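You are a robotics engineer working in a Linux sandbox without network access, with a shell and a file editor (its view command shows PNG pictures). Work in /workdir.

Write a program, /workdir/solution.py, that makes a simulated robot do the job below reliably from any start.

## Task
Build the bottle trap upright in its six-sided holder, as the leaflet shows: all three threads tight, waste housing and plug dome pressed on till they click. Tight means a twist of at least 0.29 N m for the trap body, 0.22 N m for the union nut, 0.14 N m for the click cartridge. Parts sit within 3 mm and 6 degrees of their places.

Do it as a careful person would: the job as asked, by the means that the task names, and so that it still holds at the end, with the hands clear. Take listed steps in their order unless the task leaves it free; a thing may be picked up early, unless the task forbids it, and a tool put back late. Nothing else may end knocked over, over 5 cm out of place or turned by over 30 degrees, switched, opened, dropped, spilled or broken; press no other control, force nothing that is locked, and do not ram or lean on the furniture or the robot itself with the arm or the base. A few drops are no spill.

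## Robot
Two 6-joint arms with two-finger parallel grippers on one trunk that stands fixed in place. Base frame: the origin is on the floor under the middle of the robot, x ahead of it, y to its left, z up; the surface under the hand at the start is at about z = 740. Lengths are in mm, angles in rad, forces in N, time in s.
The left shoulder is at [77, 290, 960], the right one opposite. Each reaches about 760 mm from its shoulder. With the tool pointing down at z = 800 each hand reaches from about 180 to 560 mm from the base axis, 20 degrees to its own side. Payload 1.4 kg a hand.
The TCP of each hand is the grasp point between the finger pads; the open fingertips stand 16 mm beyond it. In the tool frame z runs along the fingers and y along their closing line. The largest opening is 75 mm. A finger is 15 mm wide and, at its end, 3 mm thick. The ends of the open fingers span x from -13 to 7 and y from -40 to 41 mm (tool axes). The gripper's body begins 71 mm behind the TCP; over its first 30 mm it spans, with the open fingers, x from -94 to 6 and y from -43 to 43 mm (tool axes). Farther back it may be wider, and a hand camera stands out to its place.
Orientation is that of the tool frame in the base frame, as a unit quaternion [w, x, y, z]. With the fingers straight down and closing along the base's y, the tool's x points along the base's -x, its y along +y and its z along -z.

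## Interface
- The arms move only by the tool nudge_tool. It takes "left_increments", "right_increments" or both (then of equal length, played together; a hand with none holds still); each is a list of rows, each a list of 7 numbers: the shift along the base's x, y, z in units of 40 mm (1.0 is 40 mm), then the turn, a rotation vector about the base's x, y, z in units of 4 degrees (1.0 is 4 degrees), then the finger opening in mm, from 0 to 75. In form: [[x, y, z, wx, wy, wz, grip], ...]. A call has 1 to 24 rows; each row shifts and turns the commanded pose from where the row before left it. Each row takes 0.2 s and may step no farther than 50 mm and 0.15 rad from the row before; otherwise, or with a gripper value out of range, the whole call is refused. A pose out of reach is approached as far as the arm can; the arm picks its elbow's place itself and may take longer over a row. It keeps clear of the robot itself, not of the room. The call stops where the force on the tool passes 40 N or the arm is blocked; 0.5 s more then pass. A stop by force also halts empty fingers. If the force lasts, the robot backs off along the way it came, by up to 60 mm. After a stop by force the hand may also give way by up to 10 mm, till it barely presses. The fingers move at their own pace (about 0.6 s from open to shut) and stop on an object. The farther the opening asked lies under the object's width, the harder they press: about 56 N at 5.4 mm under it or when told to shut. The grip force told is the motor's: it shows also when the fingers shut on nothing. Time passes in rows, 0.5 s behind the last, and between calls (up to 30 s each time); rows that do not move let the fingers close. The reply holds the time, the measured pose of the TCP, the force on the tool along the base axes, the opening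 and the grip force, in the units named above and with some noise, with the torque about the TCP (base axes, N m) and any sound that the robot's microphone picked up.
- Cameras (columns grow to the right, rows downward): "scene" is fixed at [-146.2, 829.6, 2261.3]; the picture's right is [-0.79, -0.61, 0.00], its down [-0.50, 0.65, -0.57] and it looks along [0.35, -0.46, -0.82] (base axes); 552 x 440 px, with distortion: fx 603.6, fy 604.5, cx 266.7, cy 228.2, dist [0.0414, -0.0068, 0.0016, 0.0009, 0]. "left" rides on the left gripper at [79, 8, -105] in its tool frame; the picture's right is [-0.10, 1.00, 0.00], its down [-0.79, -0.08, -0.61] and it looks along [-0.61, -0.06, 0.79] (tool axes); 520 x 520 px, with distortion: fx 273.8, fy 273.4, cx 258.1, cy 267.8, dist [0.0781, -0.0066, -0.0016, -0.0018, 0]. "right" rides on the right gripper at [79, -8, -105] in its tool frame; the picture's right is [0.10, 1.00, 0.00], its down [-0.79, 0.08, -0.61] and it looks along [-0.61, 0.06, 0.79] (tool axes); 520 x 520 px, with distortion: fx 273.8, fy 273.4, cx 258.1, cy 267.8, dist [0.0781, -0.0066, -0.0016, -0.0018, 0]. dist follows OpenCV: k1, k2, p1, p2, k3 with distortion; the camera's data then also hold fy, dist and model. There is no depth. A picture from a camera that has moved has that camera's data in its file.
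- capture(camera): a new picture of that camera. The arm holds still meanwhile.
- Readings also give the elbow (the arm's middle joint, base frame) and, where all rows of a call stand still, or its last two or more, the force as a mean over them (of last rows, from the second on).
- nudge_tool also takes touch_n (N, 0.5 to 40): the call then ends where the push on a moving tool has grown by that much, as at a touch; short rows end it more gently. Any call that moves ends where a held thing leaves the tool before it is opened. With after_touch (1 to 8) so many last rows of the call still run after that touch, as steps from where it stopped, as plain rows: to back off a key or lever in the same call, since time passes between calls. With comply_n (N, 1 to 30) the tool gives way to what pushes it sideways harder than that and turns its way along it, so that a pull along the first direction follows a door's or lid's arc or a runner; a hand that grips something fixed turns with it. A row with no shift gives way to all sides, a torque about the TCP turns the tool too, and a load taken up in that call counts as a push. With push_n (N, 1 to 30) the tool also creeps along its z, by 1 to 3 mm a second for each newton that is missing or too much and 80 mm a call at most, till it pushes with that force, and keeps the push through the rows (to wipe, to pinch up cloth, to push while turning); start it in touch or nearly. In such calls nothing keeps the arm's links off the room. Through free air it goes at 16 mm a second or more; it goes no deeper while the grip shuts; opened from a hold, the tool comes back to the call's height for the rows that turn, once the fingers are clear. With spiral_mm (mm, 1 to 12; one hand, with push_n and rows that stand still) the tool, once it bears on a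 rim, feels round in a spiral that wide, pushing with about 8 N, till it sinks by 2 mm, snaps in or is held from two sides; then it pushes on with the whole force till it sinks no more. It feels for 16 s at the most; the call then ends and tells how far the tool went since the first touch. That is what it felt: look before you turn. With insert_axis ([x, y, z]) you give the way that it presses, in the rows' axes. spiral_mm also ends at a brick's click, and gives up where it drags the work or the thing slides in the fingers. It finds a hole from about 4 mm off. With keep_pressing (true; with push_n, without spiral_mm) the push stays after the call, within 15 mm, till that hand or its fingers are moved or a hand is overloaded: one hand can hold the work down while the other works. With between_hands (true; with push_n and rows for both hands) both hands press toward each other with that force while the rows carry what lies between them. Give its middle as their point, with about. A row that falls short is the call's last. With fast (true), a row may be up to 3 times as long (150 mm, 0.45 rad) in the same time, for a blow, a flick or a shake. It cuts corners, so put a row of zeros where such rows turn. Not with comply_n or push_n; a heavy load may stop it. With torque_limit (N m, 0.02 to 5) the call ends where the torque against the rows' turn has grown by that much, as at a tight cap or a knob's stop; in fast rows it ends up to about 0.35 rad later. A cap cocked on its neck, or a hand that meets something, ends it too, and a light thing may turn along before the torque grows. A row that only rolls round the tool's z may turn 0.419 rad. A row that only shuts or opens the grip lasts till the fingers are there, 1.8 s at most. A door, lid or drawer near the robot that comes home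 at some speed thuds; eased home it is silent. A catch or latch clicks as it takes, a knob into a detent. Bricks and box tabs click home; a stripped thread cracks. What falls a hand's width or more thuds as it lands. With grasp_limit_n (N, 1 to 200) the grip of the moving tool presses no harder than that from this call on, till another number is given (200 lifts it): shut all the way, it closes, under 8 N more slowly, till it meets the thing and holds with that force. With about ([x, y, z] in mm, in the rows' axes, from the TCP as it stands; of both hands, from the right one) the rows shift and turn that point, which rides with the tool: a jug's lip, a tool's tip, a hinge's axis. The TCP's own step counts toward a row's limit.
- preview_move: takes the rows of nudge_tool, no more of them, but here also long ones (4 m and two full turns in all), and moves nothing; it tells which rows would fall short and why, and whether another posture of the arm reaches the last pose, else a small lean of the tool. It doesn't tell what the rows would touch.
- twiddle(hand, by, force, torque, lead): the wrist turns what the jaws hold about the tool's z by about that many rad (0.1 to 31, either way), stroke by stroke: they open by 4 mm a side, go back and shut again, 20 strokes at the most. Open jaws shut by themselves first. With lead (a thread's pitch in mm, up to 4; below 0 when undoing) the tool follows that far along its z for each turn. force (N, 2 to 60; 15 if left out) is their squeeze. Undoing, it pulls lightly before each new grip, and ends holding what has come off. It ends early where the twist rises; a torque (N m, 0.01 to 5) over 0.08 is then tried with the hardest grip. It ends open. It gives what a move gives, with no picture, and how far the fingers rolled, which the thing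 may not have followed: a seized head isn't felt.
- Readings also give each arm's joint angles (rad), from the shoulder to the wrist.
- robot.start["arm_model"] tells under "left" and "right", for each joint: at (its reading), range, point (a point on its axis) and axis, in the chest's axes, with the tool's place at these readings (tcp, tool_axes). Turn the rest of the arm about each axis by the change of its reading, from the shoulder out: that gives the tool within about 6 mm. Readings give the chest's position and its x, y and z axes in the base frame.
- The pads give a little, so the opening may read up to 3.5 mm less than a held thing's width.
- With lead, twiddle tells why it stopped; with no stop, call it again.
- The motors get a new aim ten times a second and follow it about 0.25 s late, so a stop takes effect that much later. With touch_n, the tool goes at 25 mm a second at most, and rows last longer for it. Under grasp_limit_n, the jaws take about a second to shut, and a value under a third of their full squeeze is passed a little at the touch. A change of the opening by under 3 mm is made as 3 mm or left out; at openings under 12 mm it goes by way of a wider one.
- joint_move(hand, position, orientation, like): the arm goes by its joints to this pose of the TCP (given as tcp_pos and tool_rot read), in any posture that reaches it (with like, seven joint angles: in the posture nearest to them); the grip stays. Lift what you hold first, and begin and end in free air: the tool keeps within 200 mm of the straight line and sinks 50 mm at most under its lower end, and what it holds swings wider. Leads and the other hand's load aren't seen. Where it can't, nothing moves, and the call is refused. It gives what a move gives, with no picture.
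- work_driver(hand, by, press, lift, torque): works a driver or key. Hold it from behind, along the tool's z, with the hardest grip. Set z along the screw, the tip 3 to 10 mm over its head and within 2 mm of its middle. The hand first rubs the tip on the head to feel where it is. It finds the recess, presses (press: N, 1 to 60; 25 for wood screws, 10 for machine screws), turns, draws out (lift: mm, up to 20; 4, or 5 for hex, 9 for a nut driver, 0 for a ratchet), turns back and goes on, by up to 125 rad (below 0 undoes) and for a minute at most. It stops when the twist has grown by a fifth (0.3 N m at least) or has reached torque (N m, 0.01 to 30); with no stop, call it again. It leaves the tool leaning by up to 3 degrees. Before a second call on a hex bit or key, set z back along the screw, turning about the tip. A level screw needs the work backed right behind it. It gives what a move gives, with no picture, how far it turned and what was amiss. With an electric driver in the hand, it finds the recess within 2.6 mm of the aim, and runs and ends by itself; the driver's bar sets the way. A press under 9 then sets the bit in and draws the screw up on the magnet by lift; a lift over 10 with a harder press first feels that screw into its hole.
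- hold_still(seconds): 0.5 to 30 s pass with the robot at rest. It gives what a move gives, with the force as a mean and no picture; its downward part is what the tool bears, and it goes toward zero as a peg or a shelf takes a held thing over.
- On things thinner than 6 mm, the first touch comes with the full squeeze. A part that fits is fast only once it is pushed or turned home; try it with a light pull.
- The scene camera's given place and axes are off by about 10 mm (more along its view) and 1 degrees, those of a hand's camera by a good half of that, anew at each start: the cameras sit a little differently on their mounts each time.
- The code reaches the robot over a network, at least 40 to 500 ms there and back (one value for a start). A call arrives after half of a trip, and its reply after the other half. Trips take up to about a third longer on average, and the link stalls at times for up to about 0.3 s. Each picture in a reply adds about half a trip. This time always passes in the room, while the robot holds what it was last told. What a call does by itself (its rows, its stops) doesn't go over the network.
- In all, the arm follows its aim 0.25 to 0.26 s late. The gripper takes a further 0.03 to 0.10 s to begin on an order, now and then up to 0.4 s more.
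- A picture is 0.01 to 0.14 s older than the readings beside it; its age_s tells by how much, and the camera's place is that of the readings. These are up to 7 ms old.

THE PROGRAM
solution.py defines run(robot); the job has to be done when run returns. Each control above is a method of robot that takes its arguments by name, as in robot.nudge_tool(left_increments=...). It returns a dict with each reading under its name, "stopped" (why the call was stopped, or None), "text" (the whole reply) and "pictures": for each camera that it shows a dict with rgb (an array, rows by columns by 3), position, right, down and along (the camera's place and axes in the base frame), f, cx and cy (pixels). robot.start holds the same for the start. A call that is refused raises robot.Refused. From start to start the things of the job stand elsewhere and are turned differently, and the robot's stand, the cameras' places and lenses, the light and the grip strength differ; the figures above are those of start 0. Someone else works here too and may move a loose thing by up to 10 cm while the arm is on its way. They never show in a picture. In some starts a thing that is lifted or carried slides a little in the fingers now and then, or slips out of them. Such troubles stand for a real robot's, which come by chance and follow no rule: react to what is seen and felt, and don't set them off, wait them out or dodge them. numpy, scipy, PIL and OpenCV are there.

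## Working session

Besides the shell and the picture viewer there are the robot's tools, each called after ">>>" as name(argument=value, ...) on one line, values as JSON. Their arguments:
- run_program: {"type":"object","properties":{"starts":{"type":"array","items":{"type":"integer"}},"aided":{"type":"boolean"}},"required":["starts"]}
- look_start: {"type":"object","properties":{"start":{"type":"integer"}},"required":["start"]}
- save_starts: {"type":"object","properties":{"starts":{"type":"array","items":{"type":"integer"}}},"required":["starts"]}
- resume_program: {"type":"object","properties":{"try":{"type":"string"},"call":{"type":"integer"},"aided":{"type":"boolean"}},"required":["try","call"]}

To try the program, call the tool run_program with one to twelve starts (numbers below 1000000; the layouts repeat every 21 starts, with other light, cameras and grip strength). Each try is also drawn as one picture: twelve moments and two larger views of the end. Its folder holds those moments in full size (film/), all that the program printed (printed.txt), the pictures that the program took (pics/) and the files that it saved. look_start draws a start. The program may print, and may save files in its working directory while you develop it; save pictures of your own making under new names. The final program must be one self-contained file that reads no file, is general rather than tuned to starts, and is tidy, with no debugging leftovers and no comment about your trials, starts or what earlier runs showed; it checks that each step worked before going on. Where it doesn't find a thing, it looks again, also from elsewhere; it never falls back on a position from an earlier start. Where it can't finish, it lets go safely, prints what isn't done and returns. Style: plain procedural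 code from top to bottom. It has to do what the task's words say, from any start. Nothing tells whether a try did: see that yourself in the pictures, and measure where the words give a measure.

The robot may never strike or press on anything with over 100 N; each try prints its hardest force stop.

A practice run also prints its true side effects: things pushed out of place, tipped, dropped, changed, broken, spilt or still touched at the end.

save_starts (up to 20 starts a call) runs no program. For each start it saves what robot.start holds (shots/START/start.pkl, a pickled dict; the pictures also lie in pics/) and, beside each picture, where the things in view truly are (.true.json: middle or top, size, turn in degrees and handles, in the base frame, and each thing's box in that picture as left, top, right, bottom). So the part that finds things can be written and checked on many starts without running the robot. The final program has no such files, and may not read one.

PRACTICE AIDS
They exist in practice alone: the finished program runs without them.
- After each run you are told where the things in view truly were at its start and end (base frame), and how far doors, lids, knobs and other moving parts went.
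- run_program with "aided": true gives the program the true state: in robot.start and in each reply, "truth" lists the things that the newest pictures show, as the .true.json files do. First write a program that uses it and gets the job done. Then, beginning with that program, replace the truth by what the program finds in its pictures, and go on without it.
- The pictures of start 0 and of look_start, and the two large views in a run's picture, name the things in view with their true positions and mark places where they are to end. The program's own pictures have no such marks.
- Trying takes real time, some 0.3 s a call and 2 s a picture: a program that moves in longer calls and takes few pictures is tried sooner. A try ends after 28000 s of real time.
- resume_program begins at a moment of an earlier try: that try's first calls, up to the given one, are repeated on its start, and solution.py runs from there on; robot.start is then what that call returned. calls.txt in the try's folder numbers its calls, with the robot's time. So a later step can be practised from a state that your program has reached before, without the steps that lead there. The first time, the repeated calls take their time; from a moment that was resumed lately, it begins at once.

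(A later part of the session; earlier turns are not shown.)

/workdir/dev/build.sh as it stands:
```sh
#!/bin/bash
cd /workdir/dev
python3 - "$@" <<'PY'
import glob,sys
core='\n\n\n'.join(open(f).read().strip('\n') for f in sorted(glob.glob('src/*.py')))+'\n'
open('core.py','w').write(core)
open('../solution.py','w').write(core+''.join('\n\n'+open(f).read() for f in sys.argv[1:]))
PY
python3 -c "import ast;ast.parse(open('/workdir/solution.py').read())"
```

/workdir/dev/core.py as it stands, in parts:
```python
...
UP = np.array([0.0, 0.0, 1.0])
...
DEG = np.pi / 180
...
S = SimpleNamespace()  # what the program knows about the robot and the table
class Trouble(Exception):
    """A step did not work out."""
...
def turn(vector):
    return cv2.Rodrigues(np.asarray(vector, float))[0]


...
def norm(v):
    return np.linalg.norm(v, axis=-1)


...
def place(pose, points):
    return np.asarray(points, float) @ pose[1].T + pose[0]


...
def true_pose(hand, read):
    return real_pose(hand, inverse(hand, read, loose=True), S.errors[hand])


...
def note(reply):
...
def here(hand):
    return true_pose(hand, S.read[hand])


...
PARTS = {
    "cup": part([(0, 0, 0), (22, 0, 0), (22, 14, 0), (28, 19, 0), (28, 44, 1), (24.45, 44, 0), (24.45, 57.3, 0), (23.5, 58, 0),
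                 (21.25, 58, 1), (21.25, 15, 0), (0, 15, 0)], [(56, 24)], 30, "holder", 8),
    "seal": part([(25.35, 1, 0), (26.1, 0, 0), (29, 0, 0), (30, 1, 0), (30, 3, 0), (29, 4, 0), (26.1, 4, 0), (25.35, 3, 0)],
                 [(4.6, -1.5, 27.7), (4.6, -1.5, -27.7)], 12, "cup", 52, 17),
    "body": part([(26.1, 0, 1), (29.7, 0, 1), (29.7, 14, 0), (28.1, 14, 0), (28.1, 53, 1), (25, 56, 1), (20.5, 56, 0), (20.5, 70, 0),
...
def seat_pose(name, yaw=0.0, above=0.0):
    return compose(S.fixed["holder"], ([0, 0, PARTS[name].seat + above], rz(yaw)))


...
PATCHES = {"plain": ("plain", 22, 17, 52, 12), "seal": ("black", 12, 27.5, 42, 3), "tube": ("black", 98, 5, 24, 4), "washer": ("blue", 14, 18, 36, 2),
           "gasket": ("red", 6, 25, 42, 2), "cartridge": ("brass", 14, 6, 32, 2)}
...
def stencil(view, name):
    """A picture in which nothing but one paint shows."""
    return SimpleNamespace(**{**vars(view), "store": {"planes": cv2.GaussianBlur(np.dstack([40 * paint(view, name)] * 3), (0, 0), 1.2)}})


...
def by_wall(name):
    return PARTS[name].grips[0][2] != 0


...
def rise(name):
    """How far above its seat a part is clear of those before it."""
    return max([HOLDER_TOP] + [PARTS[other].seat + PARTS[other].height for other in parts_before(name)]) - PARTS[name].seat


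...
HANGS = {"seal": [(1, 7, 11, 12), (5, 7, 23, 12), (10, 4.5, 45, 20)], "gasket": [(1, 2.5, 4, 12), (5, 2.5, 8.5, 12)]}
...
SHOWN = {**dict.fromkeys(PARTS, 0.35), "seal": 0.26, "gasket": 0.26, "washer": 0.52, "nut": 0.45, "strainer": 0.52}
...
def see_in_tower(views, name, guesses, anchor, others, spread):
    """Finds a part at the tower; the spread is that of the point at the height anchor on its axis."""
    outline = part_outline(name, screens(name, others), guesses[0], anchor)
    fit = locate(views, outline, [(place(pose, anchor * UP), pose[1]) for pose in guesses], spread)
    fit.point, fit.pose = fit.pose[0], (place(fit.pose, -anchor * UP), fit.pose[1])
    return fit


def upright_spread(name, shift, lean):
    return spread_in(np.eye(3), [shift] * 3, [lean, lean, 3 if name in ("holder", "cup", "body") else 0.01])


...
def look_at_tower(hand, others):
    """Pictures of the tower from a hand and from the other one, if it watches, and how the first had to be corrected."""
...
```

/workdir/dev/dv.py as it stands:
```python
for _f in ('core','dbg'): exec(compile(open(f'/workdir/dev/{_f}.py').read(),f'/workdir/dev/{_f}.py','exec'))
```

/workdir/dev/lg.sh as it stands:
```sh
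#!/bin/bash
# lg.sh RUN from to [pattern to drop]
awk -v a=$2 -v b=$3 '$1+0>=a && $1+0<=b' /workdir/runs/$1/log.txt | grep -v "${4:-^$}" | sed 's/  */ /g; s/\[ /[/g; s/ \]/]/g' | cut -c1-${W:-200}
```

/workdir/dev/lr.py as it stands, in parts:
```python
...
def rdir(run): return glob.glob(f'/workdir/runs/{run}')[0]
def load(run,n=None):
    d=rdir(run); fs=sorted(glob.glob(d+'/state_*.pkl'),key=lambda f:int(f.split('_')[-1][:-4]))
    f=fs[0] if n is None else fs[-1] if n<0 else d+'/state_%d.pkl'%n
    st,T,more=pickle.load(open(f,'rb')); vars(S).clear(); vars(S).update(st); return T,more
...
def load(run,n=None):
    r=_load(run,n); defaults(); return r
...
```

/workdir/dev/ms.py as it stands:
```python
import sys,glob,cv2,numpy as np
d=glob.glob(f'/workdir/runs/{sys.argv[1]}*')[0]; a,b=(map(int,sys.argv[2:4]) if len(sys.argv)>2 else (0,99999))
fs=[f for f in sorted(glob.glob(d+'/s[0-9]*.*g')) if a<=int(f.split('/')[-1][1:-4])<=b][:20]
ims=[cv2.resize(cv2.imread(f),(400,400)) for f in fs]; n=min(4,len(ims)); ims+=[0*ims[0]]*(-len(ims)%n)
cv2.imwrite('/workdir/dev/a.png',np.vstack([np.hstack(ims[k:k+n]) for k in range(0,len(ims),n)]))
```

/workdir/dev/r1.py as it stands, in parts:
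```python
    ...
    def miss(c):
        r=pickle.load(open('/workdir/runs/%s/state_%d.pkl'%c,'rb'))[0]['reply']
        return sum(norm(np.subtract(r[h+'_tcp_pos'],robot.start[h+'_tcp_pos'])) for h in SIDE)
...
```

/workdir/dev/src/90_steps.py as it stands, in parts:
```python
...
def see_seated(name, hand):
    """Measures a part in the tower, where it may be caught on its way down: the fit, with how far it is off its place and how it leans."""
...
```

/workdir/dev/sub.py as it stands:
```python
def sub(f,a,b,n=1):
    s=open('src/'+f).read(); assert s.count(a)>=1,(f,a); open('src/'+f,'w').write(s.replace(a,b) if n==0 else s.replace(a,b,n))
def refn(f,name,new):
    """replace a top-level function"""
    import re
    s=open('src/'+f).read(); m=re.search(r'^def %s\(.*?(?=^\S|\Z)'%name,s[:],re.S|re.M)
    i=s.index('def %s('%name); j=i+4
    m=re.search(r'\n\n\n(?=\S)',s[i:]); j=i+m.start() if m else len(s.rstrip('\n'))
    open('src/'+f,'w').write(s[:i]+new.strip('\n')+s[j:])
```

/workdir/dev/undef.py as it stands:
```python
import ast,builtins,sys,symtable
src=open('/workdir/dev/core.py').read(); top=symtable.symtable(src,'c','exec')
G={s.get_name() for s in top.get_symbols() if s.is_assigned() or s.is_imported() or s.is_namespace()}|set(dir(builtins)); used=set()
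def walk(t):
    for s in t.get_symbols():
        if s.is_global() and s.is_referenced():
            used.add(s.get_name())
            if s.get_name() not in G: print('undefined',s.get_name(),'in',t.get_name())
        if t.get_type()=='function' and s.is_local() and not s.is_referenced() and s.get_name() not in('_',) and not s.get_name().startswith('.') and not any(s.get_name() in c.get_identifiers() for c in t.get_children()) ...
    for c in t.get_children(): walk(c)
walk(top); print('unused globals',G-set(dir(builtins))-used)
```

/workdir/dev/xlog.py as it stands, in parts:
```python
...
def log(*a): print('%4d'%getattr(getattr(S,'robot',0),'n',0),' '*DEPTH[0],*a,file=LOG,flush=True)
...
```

```bash
cd /workdir/dev; W=170 ./lg.sh 085_start153 225 285 | head -32; echo; W=170 ./lg.sh 085_start150 310 336 | head -12; W=210 ./lg.sh 085_start153 560 710 "reg " | cut -c1-200 | head -40
```

```text
 226 resting body 14 0.80/244 [-0.9 -0.8 -0.9] [0. 0.1 -0.6] T[body [366.0, 112.0] yaw -32.0 tilt 0 z [740.0, 812.0]]
 231 resting body 4 0.74/241 [-1.2 0.5 -0.5] [-0.1 0. 0.3] T[body [366.0, 112.0] yaw -32.0 tilt 0 z [740.0, 812.0]]
 241 FIND AGAIN body [358. 117. 739.] T[body [364.0, 112.0] yaw -32.0 tilt 0 z [740.0, 812.0]]
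 247 found 2 missing [] body 0.72[356. 117. 776.]
 252 found 4 missing [] body 0.73[357. 117. 775.]
 252 found again [356. 117. 739.] [0.01 -0. 1.] T[body [364.0, 112.0] yaw -32.0 tilt 0 z [740.0, 812.0]]
 252 taken False gap 74.8
 252 direct body 232 0.90
 252 take body right 0 [75. 30. 0.] q2 1.51
 256 resting body 14 0.74/256 [0. 0.3 0.9] [-0. -0.2 -0.2] T[body [364.0, 112.0] yaw -32.0 tilt 0 z [740.0, 812.0]]
 260 resting body 4 0.76/249 [0.2 -0.9 -1.1] [-0. -0.1 -0.1] T[body [364.0, 112.0] yaw -32.0 tilt 0 z [740.0, 812.0]]
 270 FIND AGAIN body [357. 116. 739.] T[body [364.0, 109.0] yaw -32.0 tilt 0 z [740.0, 812.0]]
 276 found 2 missing [] body 0.75[356. 114. 776.]
 280 found 4 missing [] body 0.72[357. 115. 775.]
 280 found again [357. 115. 739.] [0.01 0. 1.] T[body [364.0, 109.0] yaw -32.0 tilt 0 z [740.0, 812.0]]
 280 taken False gap 75.0
 280 direct body 234 0.87
 280 take body right 0 [135. 30. 0.] q2 1.32
 283 resting body 14 0.73/292 [0.1 -1.1 0.] [0.1 0.1 0.] T[body [364.0, 109.0] yaw -32.0 tilt 0 z [740.0, 812.0]]

 310 resting body 20 0.67/244 [2.2 -2.4 0.8] [0. 0.2 0.9] T[body [450.0, -5.0] yaw -16.0 tilt 0 z [740.0, 812.0]]
 310 direct body 256 0.82
 310 take body right 0 [105. 30. 0.] q2 1.46
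 315 resting body 14 0.79/258 [-2.7 1.2 -1.7] [0.1 0.2 -0.3] T[body [450.0, -5.0] yaw -16.0 tilt 0 z [740.0, 812.0]]
 319 resting body 4 0.73/240 [0.3 0.3 0.1] [-0.1 0. -0.2] T[body [450.0, -5.0] yaw -16.0 tilt 0 z [740.0, 812.0]]
 323 FIND AGAIN body [440. -1. 739.] T[body [447.0, -2.0] yaw -15.0 tilt 0 z [740.0, 812.0]]
 330 found 2 missing [] body 0.74[438. 1. 776.]
 334 found 4 missing [] body 0.75[438. 1. 775.]
 334 found again [437. 1. 739.] [0.01 0. 1.] T[body [447.0, -2.0] yaw -15.0 tilt 0 z [740.0, 812.0]]
 334 taken False gap 75.0
 334 direct body 261 0.74
 334 take body right 0 [135. 30. 0.] q2 1.12
 562 watch left [452. 67. 974.]
 564 see tube 0.62(0.58)/137 moved [0.1 -0.1 -0.] at [0.1 -0.1 109.] lean [0.3 -0.2] T[tube [520.0, -51.0] yaw -40.0 tilt 0 z [824.0, 924.0]]
 564 see nut 0.67(0.66)/222 moved [-1.8 -0.8 0.4] at [-2.8 -1.7 204.1] lean [0.5 0.2] T[nut [519.0, -51.0] yaw -12.0 tilt 0 z [944.0, 968.0]]
 569 see tube 0.62(0.55)/111 moved [0.4 -0.2 -0.8] at [0.9 -0.5 183.2] lean [0.3 -0.] T[tube [520.0, -51.0] yaw -40.0 tilt 0 z [824.0, 924.0]]
 569 see nut 0.66(0.64)/225 moved [0. 0.6 -0.2] at [0.2 0.5 191.7] lean [0.3 -0.1] T[nut [522.0, -49.0] yaw -12.0 tilt 1 z [931.0, 956.0]]
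 572 see tube 0.67(0.58)/98 moved [0.1 -0.1 -0.2] at [1. -0.7 183.] lean [0.4 0.] T[tube [520.0, -51.0] yaw -40.0 tilt 0 z [824.0, 924.0]]
 572 see nut 0.64(0.57)/223 moved [-0.4 0.7 0.3] at [0.2 0.2 187.5] lean [0.3 -0.] T[nut [522.0, -49.0] yaw -12.0 tilt 1 z [927.0, 952.0]]
 575 see tube 0.67(0.61)/98 moved [0.1 -0.2 -0.3] at [1.1 -0.9 182.7] lean [0.4 0.] T[tube [520.0, -51.0] yaw -40.0 tilt 0 z [824.0, 924.0]]
 575 see nut 0.65(0.60)/223 moved [0.1 0. -0.4] at [0.6 -0.7 186.6] lean [0.3 -0.] T[nut [522.0, -50.0] yaw -12.0 tilt 1 z [926.0, 951.0]]
 588 lowered 21.2 of 64.0 at [519.9 -52.4 924.3] lag [-2.9 -3.7 -6.2] F [1.4, 1.0, 6.7] T [-0.05, 0.1, -0.01] gap 50.6
 591 see tube 0.67(0.64)/123 moved [0.1 -0.1 -0.3] at [0.1 -0.1 108.7] lean [0.3 -0.] T[tube [520.0, -51.0] yaw -40.0 tilt 0 z [824.0, 924.0]]
 591 see nut 0.68(0.67)/222 moved [-0.2 -0.3 0.4] at [2.5 0.3 194.2] lean [0.1 -0.4] T[nut [524.0, -50.0] yaw -13.0 tilt 1 z [933.0, 959.0]]
 594 see tube 0.68(0.62)/115 moved [0.4 -0.6 -0.6] at [0.9 -0.8 183.1] lean [0.3 0.1] T[tube [520.0, -51.0] yaw -40.0 tilt 0 z [824.0, 924.0]]
 594 see nut 0.66(0.66)/225 moved [0.5 -0.3 -0.7] at [1.2 -0.8 192.6] lean [0.5 -0.] T[nut [522.0, -51.0] yaw -13.0 tilt 1 z [932.0, 957.0]]
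 598 see tube 0.65(0.59)/98 moved [0. -0. -0.6] at [1. -0.8 182.5] lean [0.3 0.1] T[tube [520.0, -51.0] yaw -40.0 tilt 0 z [824.0, 924.0]]
 598 see nut 0.67(0.66)/226 moved [-0.4 0. -0.8] at [0.4 -1.2 185.8] lean [0.6 0.2] T[nut [522.0, -51.0] yaw -13.0 tilt 0 z [925.0, 950.0]]
 606 lowered 21.0 of 64.0 at [518.1 -53.5 924.5] lag [-1.3 -2.7 -3.7] F [-1.4, -0.8, 3.0] T [-0.01, 0.08, 0.0] gap 49.9
 609 see tube 0.66(0.62)/125 moved [0.1 -0.2 -0.3] at [0.1 -0.2 108.7] lean [0.4 0.1] T[tube [520.0, -51.0] yaw -40.0 tilt 0 z [824.0, 924.0]]
 609 see nut 0.68(0.68)/221 moved [1.4 0.5 -0.3] at [3.5 0.9 194.9] lean [-0.3 -0.5] T[nut [524.0, -50.0] yaw -17.0 tilt 1 z [934.0, 960.0]]
 612 see tube 0.68(0.66)/110 moved [0.4 -0.5 -0.4] at [1.1 -0.5 183.2] lean [0.5 0.3] T[tube [520.0, -51.0] yaw -40.0 tilt 0 z [824.0, 924.0]]
 612 see nut 0.69(0.67)/222 moved [-0.1 -0.2 -0.1] at [0.3 -0.7 192.2] lean [0.4 -0.2] T[nut [521.0, -51.0] yaw -17.0 tilt 0 z [932.0, 956.0]]
 615 see tube 0.71(0.68)/98 moved [0.1 -0.2 -0.4] at [1.2 -0.7 182.8] lean [0.6 0.4] T[tube [520.0, -51.0] yaw -40.0 tilt 0 z [824.0, 924.0]]
 615 see nut 0.68(0.67)/223 moved [0.5 0. -0.3] at [1.9 -0.3 187.] lean [0.5 0.6] T[nut [522.0, -51.0] yaw -17.0 tilt 0 z [927.0, 952.0]]
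 639 lowered 60.0 of 64.0 at [515. -54.9 885.3] lag [0.3 -2.8 -4.8] F [2.0, 2.1, 8.0] T [-0.07, 0.21, 0.02] gap 49.9
 642 see tube 0.66(0.63)/119 moved [0.1 -0.2 -0.3] at [0.1 -0.2 108.7] lean [0.5 0.1] T[tube [520.0, -51.0] yaw -40.0 tilt 0 z [824.0, 924.0]]
 642 see nut 0.68(0.64)/223 moved [-0.5 -0.4 -0.1] at [1.6 0.5 192.7] lean [0.8 0.2] T[nut [522.0, -50.0] yaw -17.0 tilt 0 z [933.0, 957.0]]
 648 see tube 0.66(0.62)/115 moved [0.3 -0.6 -0.6] at [1. -0.6 183.1] lean [0.4 0.2] T[tube [520.0, -51.0] yaw -40.0 tilt 0 z [824.0, 924.0]]
 648 see nut 0.68(0.64)/223 moved [-0.1 -0.5 -0.3] at [0.8 0.1 192.6] lean [0.5 -0.] T[nut [521.0, -50.0] yaw -17.0 tilt 0 z [933.0, 957.0]]
 652 see tube 0.70(0.61)/98 moved [0. -0.1 -0.1] at [1. -0.7 183.] lean [0.4 0.2] T[tube [520.0, -51.0] yaw -40.0 tilt 0 z [824.0, 924.0]]
 652 see nut 0.65(0.59)/220 moved [0.7 -0.1 -0.2] at [1.7 -0.6 187.1] lean [0.4 0.4] T[nut [522.0, -51.0] yaw -17.0 tilt 0 z [927.0, 952.0]]
 673 lowered 60.2 of 64.0 at [514.9 -54.2 885.7] lag [0.6 -2.4 -3.9] F [-1.9, -2.1, 6.7] T [-0.07, 0.19, -0.02] gap 49.9
 676 see tube 0.67(0.66)/123 moved [0. 0.1 -0.2] at [0. 0.1 108.8] lean [0.3 -0.1] T[tube [520.0, -50.0] yaw -41.0 tilt 0 z [824.0, 924.0]]
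 676 see nut 0.63(0.53)/221 moved [-1.6 -0.7 1.3] at [0.9 0.1 195.2] lean [0.4 -0.1] T[nut [522.0, -50.0] yaw -17.0 tilt 0 z [935.0, 960.0]]
 679 see tube 0.69(0.69)/109 moved [0.3 -0.5 -0.8] at [0.8 -0.5 183.] lean [0.3 0.] T[tube [520.0, -50.0] yaw -41.0 tilt 0 z [824.0, 924.0]]
 679 see nut 0.68(0.63)/224 moved [0.3 0.5 -1.3] at [0.4 -0.2 191.1] lean [0.7 0.1] T[nut [521.0, -50.0] yaw -17.0 tilt 0 z [931.0, 955.0]]
 682 see tube 0.67(0.60)/98 moved [0.1 -0.1 -0.2] at [0.9 -0.6 182.9] lean [0.3 -0.] T[tube [520.0, -50.0] yaw -41.0 tilt 0 z [824.0, 924.0]]
 682 see nut 0.66(0.61)/220 moved [0.8 0.3 -0.6] at [1.5 0. 186.6] lean [0.3 0.1] T[nut [521.0, -51.0] yaw -17.0 tilt 0 z [927.0, 951.0]]
 685 see tube 0.69(0.64)/98 moved [0. -0. -0.] at [0.9 -0.6 182.8] lean [0.4 0.] T[tube [520.0, -50.0] yaw -41.0 tilt 0 z [824.0, 924.0]]
 685 see nut 0.66(0.59)/220 moved [0.4 0.1 0.3] at [1.7 0.1 187.1] lean [0.2 0.1] T[nut [521.0, -51.0] yaw -17.0 tilt 0 z [927.0, 952.0]]
 688 see tube 0.70(0.61)/98 moved [0.1 -0. 0.1] at [1. -0.6 182.9] lean [0.4 0.] T[tube [520.0, -50.0] yaw -41.0 tilt 0 z [824.0, 924.0]]
```

```bash
cd /workdir/dev; export OMP_NUM_THREADS=1; cat t58.py; python3 t58.py 085_start153 229 241;  python3 t58.py 085_start153 259 270; python3 t58.py 085_start150 318 323; grep -h "take body" ../runs/085_start153/log.txt | cut -c1-100; python3 ms.py 085_start153 226 262
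```

```text
exec(open('lr.py').read())
import sys
run,st,hand,a,b=sys.argv[1],int(sys.argv[2]),sys.argv[3],int(sys.argv[4]),int(sys.argv[5]); load(run,st)
np.set_printoptions(precision=2,suppress=True)
for r in pickle.load(open(rdir(run)+'/rec.pkl','rb')):
    if r[0]=='n' and a<=r[1]<=b:
        p,c=true_pose(hand,r[2][hand]),true_pose(hand,r[3][hand]); q,qc=inverse(hand,r[2][hand],True),inverse(hand,r[3][hand],True)
        if r[1]==a: q0=q
        print(r[1],(p[0]-S.fixed['holder'][0]).round(1),'lag',(c[0]-p[0]).round(1),'q',((q-q0)/DEG).round(2),'qlag',((qc-q)/DEG).round(2))
 181    take body left 0 [104. -42.   0.] q2 1.83
 221   take body right 0 [105.  30.   0.] q2 1.49
 252   take body right 0 [75. 30.  0.] q2 1.51
 280   take body right 0 [135.  30.   0.] q2 1.32Traceback (most recent call last):
  File "/workdir/dev/t58.py", line 3, in <module>
    run,st,hand,a,b=sys.argv[1],int(sys.argv[2]),sys.argv[3],int(sys.argv[4]),int(sys.argv[5]); load(run,st)
                                                                 ~~~~~~~~^^^
IndexError: list index out of range
Traceback (most recent call last):
  File "/workdir/dev/t58.py", line 3, in <module>
    run,st,hand,a,b=sys.argv[1],int(sys.argv[2]),sys.argv[3],int(sys.argv[4]),int(sys.argv[5]); load(run,st)
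                                                                 ~~~~~~~~^^^
IndexError: list index out of range
Traceback (most recent call last):
  File "/workdir/dev/t58.py", line 3, in <module>
    run,st,hand,a,b=sys.argv[1],int(sys.argv[2]),sys.argv[3],int(sys.argv[4]),int(sys.argv[5]); load(run,st)
                                                                 ~~~~~~~~^^^
IndexError: list index out of range
```

View /workdir/dev/a.png

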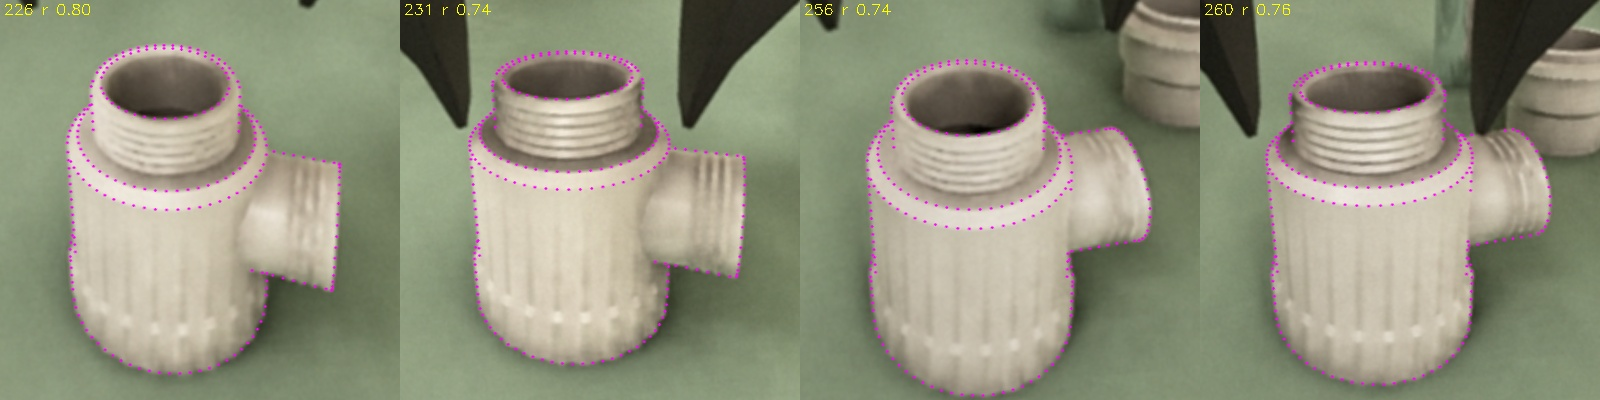

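```bash
cd /workdir/dev; export OMP_NUM_THREADS=1; grep -n "'n'" xlog.py | cut -c1-250; cat > t66.py <<'EOF'
exec(open('lr.py').read())
np.set_printoptions(precision=2,suppress=True)
for run,st,rs in (('085_start153',181,((229,241),(259,270),(286,296))),('085_start150',223,((318,323),))):
  load(run,st)
  for r in pickle.load(open(rdir(run)+'/rec.pkl','rb')):
    if r[0]=='n' and any(a<=r[1]<=b for a,b in rs):
        p,c=true_pose('right',r[2]['right']),true_pose('right',r[3]['right'])
        print(run,r[1],p[0].round(1),(c[0]-p[0]).round(1),[ (x if not isinstance(x,dict) else {k:v for k,v in x.items() if 'right' in k and ('gap' in k or k=='right' or 'contact' in k)}) for x in r[4:]])
EOF
python3 t66.py | cut -c1-220; grep -h "taken False" ../runs/0{55,68,71,75}_*/log.txt | wc -l;  grep -h -B1 "taken False" ../runs/0{55,68,71,75}_*/log.txt | grep resting | cut -c1-100
```

```text
5:def log(*a): print('%4d'%getattr(getattr(S,'robot',0),'n',0),' '*DEPTH[0],*a,file=LOG,flush=True)
58:wrap_fn('note',after=lambda r,*a: hasattr(S,'command') and REC.append(('n',S.robot.n,dict(S.read),dict(S.command),{h:(r[h+'_contact_force'],r[h+'_torque']) for h in SIDE})),indent=False)
085_start153 229 [357.4 110.4 813.5] [0.  1.2 0.3] [{'right': ([-1.2, -2.8, 0.5], [-0.01, 0.02, 0.02])}]
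085_start153 230 [357.4 110.5 813.6] [-0.1  1.4  0.4] [{'right': ([-1.2, -2.7, 1.3], [-0.03, 0.03, 0.04])}]
085_start153 232 [357.4 111.5 814.4] [-0.8  0.9 -0.6] [{'right': ([-1.6, -3.1, -0.2], [0.03, 0.0, -0.01])}]
085_start153 233 [356.1 112.  813.8] [-0.3  0.3 -0.6] [{'right': ([0.6, -0.4, 0.1], [-0.03, 0.04, 0.0])}]
085_start153 234 [355.4 111.  812. ] [0.5 0.9 1. ] [{'right': ([3.0, 4.0, -2.6], [0.04, -0.03, 0.05])}]
085_start153 235 [356.5 112.4 813.5] [-0.2 -0.3  0.2] [{'right': ([-3.2, -5.2, 0.3], [0.04, -0.06, -0.09])}]
085_start153 236 [356.4 112.4 813.7] [-0.3 -0.9 -0.1] [{'right': ([1.6, 0.9, 0.0], [0.04, -0.01, 0.0])}]
085_start153 237 [355.2 111.  812.7] [ 0.7 -0.2  0.8] [{'right': ([1.7, 2.6, -0.7], [-0.01, -0.01, 0.02])}]
085_start153 238 [355.  111.1 812.8] [ 0.9 -0.2  0.6] [{'right': ([-0.6, -0.9, -0.4], [0.02, -0.01, 0.0])}]
085_start153 239 [354.6 110.5 812.2] [0.4 0.6 0.6] [{'right': ([1.9, 2.8, -0.4], [-0.03, 0.03, -0.02])}]
085_start153 240 [354.9 110.9 812.9] [ 0.1  0.2 -0.1] [{'right': ([0.9, 0.7, -0.7], [0.02, 0.0, 0.01])}]
085_start153 241 [349.1  94.7 858.5] [ 0.5 -1.1  0.9] [{'right': ([2.8, 2.7, -0.9], [0.01, -0.06, -0.02])}]
085_start153 259 [352.6 113.  814.5] [ 0.9  0.5 -0.7] [{'right': ([-2.6, -2.1, 0.2], [0.01, 0.02, -0.02])}]
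085_start153 261 [352.7 113.1 813.8] [ 0.8 -0.1 -0.8] [{'right': ([-1.0, -1.2, 0.8], [-0.04, 0.01, -0.01])}]
085_start153 262 [352.8 111.6 812.1] [0.5 0.8 0.5] [{'right': ([-1.8, -1.3, -0.3], [-0.01, 0.03, 0.0])}]
085_start153 263 [353.8 112.3 813.2] [-0.7  0.4  0.1] [{'right': ([-2.3, -1.1, -0.6], [-0.02, 0.01, -0.03])}]
085_start153 264 [354.2 112.5 815. ] [-1.8  0.1 -1.7] [{'right': ([1.8, 3.5, -1.2], [0.09, -0.04, -0.04])}]
085_start153 265 [352.5 111.6 813. ] [-1.1  0.7 -0.9] [{'right': ([3.1, 4.5, -0.7], [-0.05, 0.07, 0.02])}]
085_start153 266 [351.5 111.3 811. ] [-0.   1.3  1.2] [{'right': ([1.9, 2.4, -1.1], [-0.02, 0.02, 0.01])}]
085_start153 267 [351.6 110.7 812. ] [-0.1  2.   0.2] [{'right': ([3.1, 4.0, -0.5], [0.0, 0.09, 0.0])}]
085_start153 268 [350.8 110.4 811.2] [0.8 0.3 0.8] [{'right': ([-1.3, -3.3, 0.1], [0.02, 0.03, -0.03])}]
085_start153 269 [350.8 110.4 811.5] [0.8 0.3 0.5] [{'right': ([-0.1, -0.1, -1.7], [0.0, -0.03, 0.01])}]
085_start153 270 [338.6  99.5 857.8] [-0.7 -0.8  0.7] [{'right': ([2.8, 2.6, -0.2], [0.05, 0.03, 0.05])}]
085_start153 286 [358.8 107.9 813.8] [-0.4  0.7 -1.3] [{'right': ([-2.3, -3.4, 0.2], [0.04, -0.01, 0.04])}]
085_start153 287 [358.7 107.9 813.8] [-0.7  0.8 -1.4] [{'right': ([-0.3, -0.4, 0.8], [0.01, 0.0, 0.03])}]
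085_start153 288 [359.  108.1 812.5] [-1.2  0.7 -0.2] [{'right': ([-1.0, -1.8, 0.0], [0.0, 0.03, 0.01])}]
085_start153 289 [358.3 107.8 812.2] [-0.9  1.   0.7] [{'right': ([2.3, 1.1, -0.9], [0.01, 0.01, 0.01])}]
085_start153 290 [358.8 108.1 813.1] [-1.4  0.9  0.7] [{'right': ([-1.0, -1.9, 0.1], [0.01, 0.01, -0.01])}]
085_start153 291 [358.1 107.6 813.2] [-1.   1.4  0.9] [{'right': ([-1.1, -0.9, -0.5], [0.01, 0.01, 0.01])}]
085_start153 293 [357.6 108.1 813.4] [-0.9  1.7  0.9] [{'right': ([3.1, 1.8, 0.0], [0.04, 0.04, 0.04])}]
085_start153 294 [356.9 108.9 813.7] [-0.3  1.3  0.8] [{'right': ([-1.9, -2.1, 0.5], [-0.01, -0.06, -0.05])}]
085_start153 295 [356.9 108.9 813.8] [-0.1  1.3  0.6] [{'right': ([-1.4, -0.6, -0.3], [0.0, 0.02, 0.0])}]
085_start153 296 [357.5 109.6 815.1] [-0.7  0.6 -0.7] [{'right': ([2.5, 2.1, 2.0], [-0.14, 0.02, 0.02])}]
085_start150 318 [438.1  -3.6 812.6] [ 2.8 -5.4  1.6] [{'right': ([4.1, 1.4, -1.7], [-0.03, 0.05, 0.0])}]
085_start150 320 [438.2  -4.2 812.1] [ 2.6 -4.8  2.1] [{'right': ([-0.5, 0.2, -0.4], [0.02, -0.01, 0.03])}]
085_start150 321 [436.5  -1.6 811.2] [ 1.7 -2.6  0.9] [{'right': ([-1.7, -1.8, 0.7], [-0.01, 0.05, 0.02])}]
085_start150 322 [436.   -0.9 810.4] [ 2.2 -3.3  1.7] [{'right': ([1.2, 0.6, 0.7], [-0.03, -0.04, -0.02])}]
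085_start150 323 [435.1 -21.5 855.6] [ 3.1 -1.3  2.9] [{'right': ([0.0, -0.1, -1.2], [-0.03, -0.08, -0.01])}]
49
 267     resting body 4 0.68/258 [ 1.  -1.   0.1] [ 0.5  0.6 -0.1] T[body [349.0, -246.0] yaw -126.0
 173    resting seal 4 0.86/117 [-3.3 -2.  -0.5] [-0.1  0.1  0. ] T[seal [465.0, -117.0] yaw -90.0 t
 722     resting cartridge 14 0.73/80 [-0.   2.5 -5.6] [2.4 5.7 8.2] T[cartridge [517.0, -238.0] yaw
 167     resting body 4 0.66/286 [ 0.4  0.7 -1. ] [-0.4  0.4  0. ] T[body [399.0, 356.0] yaw -52.0 t
 721     resting cartridge 4 0.66/77 [ 0.1  0.3 -0.3] [ 0.  -0.1 -0.1] T[cartridge [573.0, -223.0] y
 599    resting gasket 4 0.23/104 [-0.2 -1.  -0.6] [ 0. -0.  0.] T[gasket [627.0, 15.0] yaw -4.0 til
 728     resting cartridge 4 0.81/65 [-0.5 -1.  -0.1] [-0.2  0.2 -0.5] T[cartridge [747.0, -283.0] y
 732     resting cartridge 14 0.87/72 [ 2.6 -0.9 -0.7] [ 1.1 -1.2 -0.7] T[cartridge [747.0, -283.0] 
 737     resting cartridge 14 0.88/72 [0.8 0.8 1.3] [ 0.  -0.   0.2] T[cartridge [747.0, -283.0] yaw
 259    resting seal 4 0.33/88 [0.3 0.1 0.1] [-0.1  0.1  0.4] T[seal [511.0, 80.0] yaw -32.0 tilt 71
 280    resting seal 4 0.37/107 [ 0.1 -0.9  0.3] [-0.5 -0.3  0.8] T[seal [511.0, 80.0] yaw -32.0 til
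 298     resting seal 4 0.29/107 [-0.8 -1.1  0.7] [-0.1 -1.2  0.6] T[seal [511.0, 80.0] yaw -32.0 ti
 312    resting seal 4 0.30/98 [-0.7  0.2 -0.3] [-0.4  1.   0.4] T[seal [511.0, 80.0] yaw -32.0 tilt
 334     resting seal 4 0.31/112 [ 0.3 -0.4  0.1] [ 0.5  0.  -0.9] T[seal [511.0, 80.0] yaw -32.0 ti
 189     resting body 4 0.70/256 [ 0.8  0.4 -1.4] [0.3 1.1 0.5] T[body [376.0, 333.0] yaw -132.0 til
 211     resting body 4 0.67/264 [ 0.1 -0.8  0.3] [-0.1 -0.  -0.2] T[body [378.0, 331.0] yaw -131.0 
 817     resting strainer 4 0.33/177 [ 0.6  1.3 -2.5] [ 0.4 -1.5 -0.9] T[strainer [460.0, 82.0] yaw 
1123    resting cartridge 14 0.56/86 [-5.2 -3.9 -1.2] [ 0.3 -0.4  0.7] T[cartridge [279.0, -202.0] y
 197     resting body 4 0.62/257 [ 0.3  0.  -0.5] [ 0.1 -0.1  0.1] T[body [349.0, -246.0] yaw -126.0
 177     resting body 4 0.67/278 [ 0.2  0.  -0.8] [0.3 0.7 0.3] T[body [622.0, 280.0] yaw -111.0 til
 190     resting body 4 0.63/245 [0.1 0.1 0.1] [-0.1 -0.1  0.1] T[body [623.0, 278.0] yaw -112.0 til
 208     resting body 4 0.61/264 [0.3 1.  0.5] [-0.3  0.1  0.1] T[body [623.0, 278.0] yaw -111.0 til
 227     resting body 4 0.63/255 [ 0.2 -0.2  0.1] [ 0.2 -0.2 -0.2] T[body [625.0, 275.0] yaw -113.0 
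 229     resting body 4 0.49/278 [-0.5  0.4 -0.2] [0.  0.4 0.3] T[body [327.0, -3.0] yaw -25.0 tilt 
 195     resting body 4 0.57/261 [ 0.6 -0.7 -0.4] [-0.4 -0.6  0. ] T[body [329.0, 227.0] yaw -176.0 
 176     resting body 4 0.66/256 [ 0.7  0.5 -1.3] [-0.5  0.6  0.1] T[body [399.0, 356.0] yaw -52.0 t
 259     resting body 4 0.56/258 [-0.7  1.6 -0.8] [-1.2 -0.6  0.1] T[body [333.0, 33.0] yaw -15.0 ti
 210     resting body 4 0.51/259 [-0.2  1.   0.6] [ 0.7 -0.  -0.1] T[body [330.0, 80.0] yaw 5.0 tilt
 275     resting body 4 0.60/276 [ 0.5  0.2 -0.2] [ 0.2  0.1 -0.4] T[body [340.0, 181.0] yaw -10.0 t
  90     resting cartridge 14 0.63/86 [-0.9  1.8 -2. ] [0.5 2.3 1.1] T[cartridge [501.0, -279.0] yaw
```

```bash
cd /workdir/dev; export OMP_NUM_THREADS=1; cat > e.py <<'EOF'
exec(open('sub.py').read())
refn('90_steps.py','see_seated','''def see_seated(name, hand):
    """Measures a part in the tower, where it may be caught on its way down: the fit, with how far it is off its place and how it leans."""
    pose, anchor = S.places[name], PARTS[name].height / 2
    views, _ = look_at_tower(hand, [(name, pose)])
    if by_wall(name):
        caught = [(pose[0] + above * UP + aside * low, turn(np.cross(UP, low) * lean * DEG) @ pose[1])
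                  for aside, above, lean, count in HANGS[name] for low in map(level, np.arange(count) * 2 * np.pi / count)]
        fit = see_in_tower([stencil(view, PATCHES[name][0]) for view in views], name, [pose] + caught, anchor, [], upright_spread(name, 1.5, 3))
    else:
        caught = [(pose[0] + above * UP, pose[1]) for above in np.arange(10, rise(name) + 5, 10)]
        fit = see_in_tower(views, name, [pose], anchor, [], upright_spread(name, 3, 2))
        if fit.support < SHOWN[name]:
            fit = see_in_tower(views, name, [pose] + caught, anchor, [], upright_spread(name, 3, 4))
    fit.miss, fit.lean = fit.point - place(seat_pose(name), anchor * UP), fit.pose[1][:, 2] * [1, 1, 0]
    fit.centred = fit.support > SHOWN[name] and norm(fit.miss[:2]) < (2.8 if by_wall(name) else 5)
    return fit
''')
EOF
python3 e.py; cat > xdrop2.py <<'EOF'
ARMED=[None]; DROPPED=set(); RNG=[None]; PDROP=0.75
_put_in0,_steer0=put_in,steer
def put_in(name,hand,yaw):
    if RNG[0] is None: RNG[0]=np.random.default_rng(int(1000*sum(S.robot.start['left_tcp_pos'])))
    if name not in DROPPED:
        DROPPED.add(name); ARMED[0]=int(RNG[0].choice([1,2,2,3])) if RNG[0].random()<PDROP else None
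    try: return _put_in0(name,hand,yaw)
    finally: ARMED[0]=None
def steer(hand,*a,**k):
    if ARMED[0] and hand in S.hold:
        ARMED[0]-=1
        if not ARMED[0]:
            h=S.hold[hand]; g=14. if by_wall(h.name) else min(75.,h.width+10)
            note(S.robot.nudge_tool(**{hand+'_increments':[[0,0,0,0,0,0,g]]*2}))
            S.lost_at,S.grip[hand]=place(here(hand),h.pose[0]),75.0
            log('DROPPED',h.name,(S.lost_at-seat_pose(h.name)[0]).round())
            raise Trouble(f"the {S.hold.pop(hand).name} was dropped")
    return _steer0(hand,*a,**k)
EOF
./build.sh xlog.py xdrop2.py; python3 undef.py | grep -v "unused local"; grep -n "wrap_fn('let_go\|wrap_fn('see_resting\|wrap_fn('build_in" xlog.py | cut -c1-200
```

```text
unused globals {'run'}
64:wrap_fn('see_resting',after=lambda f,view,name,pose,within: log('resting',name,within,'%.2f/%d'%(f.support,f.count),(f.pose[0]-pose[0]).round(1),(turn_vector(f.pose[1]@pose[1].T)/DEG).round(1),tr(n
```

>>> run_program(starts=[154,155,156,157], aided=true)

```text
start 154: the program ran to its end; ended at 874 s after 570 calls; force stops 0; side effects: none; picture: runs/086_start154/film.png
truly, at the start (base frame, mm): trap cup middle [608.0, 56.0, 769.0], turned -25.0 degrees; cup seal middle [465.0, -117.0, 756.0], turned -90.0 degrees; dip tube middle [674.0, 326.0, 790.0], turned -163.0 degrees; cone washer middle [465.0, -185.0, 758.0], turned -90.0 degrees; basin gasket middle [301.0, -336.0, 744.0], turned 102.0 degrees; waste strainer middle [310.0, -229.0, 751.0], turned 171.0 degrees; trap body middle [458.0, 218.0, 766.0], turned 78.0 degrees; union nut middle [655.0, 511.0, 752.0], turned -8.0 degrees; waste housing middle [401.0, 313.0, 764.0], turned -43.0 degrees; click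 cartridge middle [517.0, -237.0, 753.0], turned 35.0 degrees; plug dome middle [599.0, -217.0, 751.0], turned -65.0 degrees
truly, at the end (base frame, mm): trap cup middle [520.0, 50.0, 777.0], turned -31.0 degrees; dip tube middle [521.0, 50.0, 874.0], turned 179.0 degrees; cone washer middle [522.0, 51.0, 872.0], turned -98.0 degrees; basin gasket middle [301.0, -336.0, 744.0], turned 102.0 degrees; waste strainer middle [310.0, -229.0, 751.0], turned 171.0 degrees; trap body middle [520.0, 42.0, 832.0], turned -90.0 degrees; union nut middle [704.0, 564.0, 752.0], turned -8.0 degrees; waste housing middle [401.0, 313.0, 764.0], turned -43.0 degrees; click cartridge middle [517.0, -237.0, 753.0], turned 35.0 degrees; plug dome middle [599.0, -217.0, 751.0], turned -65.0 degrees
the nut can't be picked up: trying again
the nut can't be picked up: trying again
the nut can't be picked up: trying again
the nut can't be picked up: trying again
the nut can't be picked up: trying again
Stopped, as the nut can't be picked up. Not done: nut, housing, gasket, strainer, cartridge, dome

start 155: the program ran to its end; ended at 1486 s after 746 calls; force stops 0; side effects: none; picture: runs/086_start155/film.png
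truly, at the start (base frame, mm): trap cup middle [455.0, 152.0, 769.0], turned 176.0 degrees; cup seal middle [465.0, -267.0, 756.0], turned -90.0 degrees; dip tube middle [610.0, 33.0, 790.0], turned 149.0 degrees; cone washer middle [465.0, -335.0, 758.0], turned -90.0 degrees; basin gasket middle [626.0, -143.0, 744.0], turned 111.0 degrees; waste strainer middle [579.0, -257.0, 751.0], turned 128.0 degrees; trap body middle [329.0, 227.0, 766.0], turned -176.0 degrees; union nut middle [332.0, -91.0, 752.0], turned 150.0 degrees; waste housing middle [646.0, 179.0, 764.0], turned 34.0 degrees; click cartridge middle [341.0, -212.0, 751.0], turned 105.0 degrees; plug dome middle [376.0, -508.0, 751.0], turned 77.0 degrees
truly, at the end (base frame, mm): trap cup middle [520.0, -100.0, 777.0], turned 148.0 degrees; cup seal middle [521.0, -100.0, 794.0], turned -146.0 degrees; dip tube middle [521.0, -100.0, 874.0], turned 152.0 degrees; cone washer middle [521.0, -100.0, 872.0], turned -90.0 degrees; basin gasket middle [626.0, -143.0, 744.0], turned 111.0 degrees; waste strainer middle [579.0, -257.0, 751.0], turned 128.0 degrees; trap body middle [521.0, -109.0, 832.0], turned -86.0 degrees; union nut middle [521.0, -100.0, 913.0], turned 129.0 degrees; waste housing middle [646.0, 179.0, 764.0], turned 34.0 degrees; click cartridge middle [341.0, -212.0, 751.0], turned 105.0 degrees; plug dome middle [376.0, -508.0, 751.0], turned 77.0 degrees
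the washer doesn't sit in its place: trying again
the nut doesn't sit in its place: trying again
the nut isn't to be found: trying again
the nut isn't to be found: trying again
the nut isn't to be found: trying again
the nut isn't to be found: trying again
Stopped, as the nut isn't to be found. Not done: nut, housing, gasket, strainer, cartridge, dome

start 156: the program ran to its end; ended at 797 s after 438 calls; force stops 0; side effects: none; picture: runs/086_start156/film.png
truly, at the start (base frame, mm): trap cup middle [362.0, 163.0, 769.0], turned -175.0 degrees; cup seal middle [470.0, -62.0, 756.0], turned -95.0 degrees; dip tube middle [588.0, 248.0, 790.0], turned -116.0 degrees; cone washer middle [464.0, -142.0, 758.0], turned -94.0 degrees; basin gasket middle [703.0, -251.0, 744.0], turned -15.0 degrees; waste strainer middle [615.0, 162.0, 751.0], turned 172.0 degrees; trap body middle [498.0, 329.0, 766.0], turned 106.0 degrees; union nut middle [389.0, 471.0, 752.0], turned -122.0 degrees; waste housing middle [520.0, 455.0, 764.0], turned 14.0 degrees; click cartridge middle [509.0, 31.0, 759.0], turned 168.0 degrees; plug dome middle [619.0, -26.0, 751.0], turned -5.0 degrees
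truly, at the end (base frame, mm): trap cup middle [520.0, 100.0, 777.0], turned -152.0 degrees; dip tube middle [692.0, -30.0, 756.0], turned 27.0 degrees; cone washer middle [464.0, -142.0, 758.0], turned -94.0 degrees; basin gasket middle [703.0, -251.0, 744.0], turned -15.0 degrees; waste strainer middle [615.0, 162.0, 751.0], turned 172.0 degrees; trap body middle [520.0, 91.0, 832.0], turned -87.0 degrees; union nut middle [389.0, 471.0, 752.0], turned -122.0 degrees; waste housing middle [520.0, 455.0, 764.0], turned 14.0 degrees; click cartridge middle [328.0, -483.0, 751.0], turned -42.0 degrees; plug dome middle [619.0, -26.0, 751.0], turned -5.0 degrees
the tube doesn't sit in its place: trying again
the tube can't be picked up: trying again
the tube can't be picked up: trying again
the tube can't be picked up: trying again
the tube can't be picked up: trying again
Stopped, as the tube can't be picked up. Not done: tube, washer, nut, housing, gasket, strainer, cartridge, dome

start 157: the program ran to its end; ended at 1483 s after 957 calls; force stops 0; side effects: none; picture: runs/086_start157/film.png
truly, at the start (base frame, mm): trap cup middle [409.0, 144.0, 769.0], turned 0.0 degrees; cup seal middle [465.0, -67.0, 756.0], turned -90.0 degrees; dip tube middle [450.0, 490.0, 790.0], turned 126.0 degrees; cone washer middle [464.0, -146.0, 758.0], turned -94.0 degrees; basin gasket middle [580.0, 222.0, 744.0], turned -67.0 degrees; waste strainer middle [304.0, -155.0, 751.0], turned -145.0 degrees; trap body middle [399.0, 356.0, 766.0], turned -52.0 degrees; union nut middle [480.0, 259.0, 752.0], turned -167.0 degrees; waste housing middle [516.0, 377.0, 764.0], turned 66.0 degrees; click cartridge middle [674.0, -302.0, 751.0],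 turned 10.0 degrees; plug dome middle [587.0, -36.0, 751.0], turned 156.0 degrees
truly, at the end (base frame, mm): trap cup middle [521.0, 100.0, 777.0], turned -30.0 degrees; dip tube middle [521.0, 100.0, 874.0], turned 69.0 degrees; basin gasket middle [520.0, 100.0, 956.0], turned -81.0 degrees; waste strainer middle [521.0, 101.0, 952.0], turned -115.0 degrees; trap body middle [521.0, 92.0, 832.0], turned -89.0 degrees; union nut middle [521.0, 100.0, 868.0], turned 169.0 degrees; waste housing middle [521.0, 100.0, 933.0], turned 23.0 degrees; click cartridge middle [521.0, 100.0, 955.0], turned 178.0 degrees; plug dome middle [521.0, 100.0, 987.0], turned 161.0 degrees
the housing doesn't sit in its place: trying again
the dome doesn't sit in its place: trying again
The trap is built.
```

```bash
cd /workdir/dev; for r in 154 155 156 157; do ./sm.sh 086_start$r | cut -c1-700; grep -h DROPPED ../runs/086_start$r/log.txt | tr -s ' ' | tr '\n' ';'; echo; done; grep -h "T\[nut" ../runs/086_start154/log.txt | cut -c1-170 | head -8; grep -h -A14 "build_in nut" ../runs/086_start154/log.txt | cut -c1-150 | head -24
```

```text
086_start154 | 85 CUP L s.75 | 155 SEAL TR@191 s.49 PR L s.57 s.56 | 220 BODY mv:body l11 mv:body l7 TR@319 s.74 743deg s.63 | 388 TUBE TR@426 s.53 | 430 WASHER L s.68 | 490 NUT FIND@494 miss@505 mv:nut TR@505 | 505 NUT FIND@505 mv:nut TR@525 | 525 NUT FIND@525 mv:nut TR@533 | 533 NUT FIND@533 mv:nut TR@541 | 541 NUT FIND@541 mv:nut TR@561 | 561 NUT FIND@561 mv:nut TR@569 | END 570 cpu134
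 191 DROPPED seal [-2. 2. 36.]; 319 DROPPED body [ 6. -1. 20.]; 426 DROPPED tube [ 2. 2. 53.];
086_start155 | 87 CUP TR@126 s.73 | 130 SEAL s.51 s.50 | 160 BODY mv:body L TR@221 s.68 735deg s.57 | 287 TUBE TR@333 s.61 | 337 WASHER TR@367 s.35 s.40 s.37 s.37 TR@380 | 380 WASHER FIND@380 L s.62 | 446 NUT TR@472 s.35 s.30 s.37 s.28 TR@485 | 485 NUT FIND@485 TR@538 | 538 NUT FIND@538 TR@590 | 590 NUT FIND@590 TR@648 | 648 NUT FIND@648 TR@696 | 696 NUT FIND@696 TR@744 | END 746 cpu894
 126 DROPPED cup [ 1. 2. 19.]; 221 DROPPED body [ 1. -0. 32.]; 333 DROPPED tube [ 4. 1. 47.]; 367 DROPPED washer [ 2. -1. 64.]; 472 DROPPED nut [ 1. -1. 89.];
086_start156 | 85 CUP mv:cartridge l7 L s.81 | 167 SEAL TR@197 s.56 s.55 | 203 BODY mv:body l8 mv:body l9 TR@298 s.74 743deg s.59 | 358 TUBE !382 TR@382 s.20 s.10 s.13 s.18 TR@395 | 395 TUBE FIND@395 mv:tube TR@404 | 404 TUBE FIND@404 mv:tube TR@412 | 412 TUBE FIND@412 mv:tube TR@420 | 420 TUBE FIND@420 mv:tube TR@428 | 428 TUBE FIND@428 mv:tube TR@436 | END 438 cpu150
 197 DROPPED seal [ 2. 0. 22.]; 298 DROPPED body [ 3. 0. 18.]; 382 DROPPED tube [ 0. 1. 66.];
086_start157 | 85 CUP L s.72 | 139 SEAL TR@167 s.49 PR L s.51 s.52 | 196 BODY mv:body l9 TR@255 s.64 734deg s.68 | 311 TUBE TR@344 s.59 | 348 WASHER TR@379 s.72 | 383 NUT TR@405 s.62 734deg s.69 | 472 HOUSING TR@499 s.38 s.39 s.37 s.36 TR@512 | 512 HOUSING L click s.61 | 584 GASKET TR@606 s.58 s.58 s.60 | 615 STRAINER L s.59 | 660 CARTRIDGE mv:cartridge l10 TR@724 s.65 1471deg s.59 | 857 DOME TR@894 s.51 TR@898 | 898 DOME L click s.50 | END 957 cpu143
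 167 DROPPED seal [-1. -0. 34.]; 255 DROPPED body [ 1. -1. 18.]; 344 DROPPED tube [ 3. 1. 48.]; 379 DROPPED washer [ 2. 1. 63.]; 405 DROPPED nut [ 2. 2. 89.]; 499 DROPPED housing [ 2. 3. 25.]; 606 DROPPED gasket [-3. 2. 25.]; 724 DROPPED cartridge [ 5. 2. 45.]; 894 DROPPED dome [ 3. 1. 17.];
  85  holder [519.59  49.33 740.  ] -0.17240527077417608 leaflet [697.82  26.85 739.82] T[cup [608.0, 56.0] yaw -25.0 tilt 0 z [740.0, 798.0]] T[seal [465.0, -117.0] yaw 
 494    resting nut 14 0.13/162 [-2.2  2.1 -0.2] [ 0. -0. -0.] T[nut [697.0, 556.0] yaw -8.0 tilt 0 z [740.0, 764.0]]
 494    FIND AGAIN nut [652. 511. 741.] T[nut [697.0, 556.0] yaw -8.0 tilt 0 z [740.0, 764.0]]
 505    found again [702. 563. 740.] [0. 0. 1.] T[nut [704.0, 564.0] yaw -8.0 tilt 0 z [740.0, 764.0]]
 505   FIND AGAIN nut [702. 563. 740.] T[nut [704.0, 564.0] yaw -8.0 tilt 0 z [740.0, 764.0]]
 525   found again [702. 566. 740.] [0. 0. 1.] T[nut [704.0, 564.0] yaw -8.0 tilt 0 z [740.0, 764.0]]
 525   FIND AGAIN nut [702. 566. 740.] T[nut [704.0, 564.0] yaw -8.0 tilt 0 z [740.0, 764.0]]
 533   found again [703. 561. 740.] [0. 0. 1.] T[nut [704.0, 564.0] yaw -8.0 tilt 0 z [740.0, 764.0]]
 490  ===== build_in nut t731 cpu84
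 490   direct nut 19 0.89
 490   take nut left 0 [15. 43.  0.] q2 1.08
 494    resting nut 14 0.13/162 [-2.2  2.1 -0.2] [ 0. -0. -0.] T[nut [697.0, 556.0] yaw -8.0 tilt 0 z [740.0, 764.0]]
 494    FIND AGAIN nut [652. 511. 741.] T[nut [697.0, 556.0] yaw -8.0 tilt 0 z [740.0, 764.0]]
 501     found 2 missing [] nut 0.57[702. 563. 752.]
 505     found 4 missing [] nut 0.56[702. 563. 752.]
 505    found again [702. 563. 740.] [0. 0. 1.] T[nut [704.0, 564.0] yaw -8.0 tilt 0 z [740.0, 764.0]]
 505   taken False gap 74.5
 505   direct nut 0 0.00
 505   ===== shift_part nut t758 cpu91
 505   TROUBLE the nut can't be picked up
 505  ===== build_in nut t758 cpu91
 505   FIND AGAIN nut [702. 563. 740.] T[nut [704.0, 564.0] yaw -8.0 tilt 0 z [740.0, 764.0]]
 509    found 2 missing [] nut 0.43[706. 566. 749.]
 513    found 4 missing ['nut'] nut 0.45
 521    found 8 missing [] nut 0.52[702. 566. 752.]
 525    found 10 missing [] nut 0.52[702. 566. 752.]
 525   found again [702. 566. 740.] [0. 0. 1.] T[nut [704.0, 564.0] yaw -8.0 tilt 0 z [740.0, 764.0]]
 525   direct nut 0 0.00
 525   ===== shift_part nut t791 cpu102
 525   TROUBLE the nut can't be picked up
 525  ===== build_in nut t791 cpu102
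 525   FIND AGAIN nut [702. 566. 740.] T[nut [704.0, 564.0] yaw -8.0 tilt 0 z [740.0, 764.0]]
```

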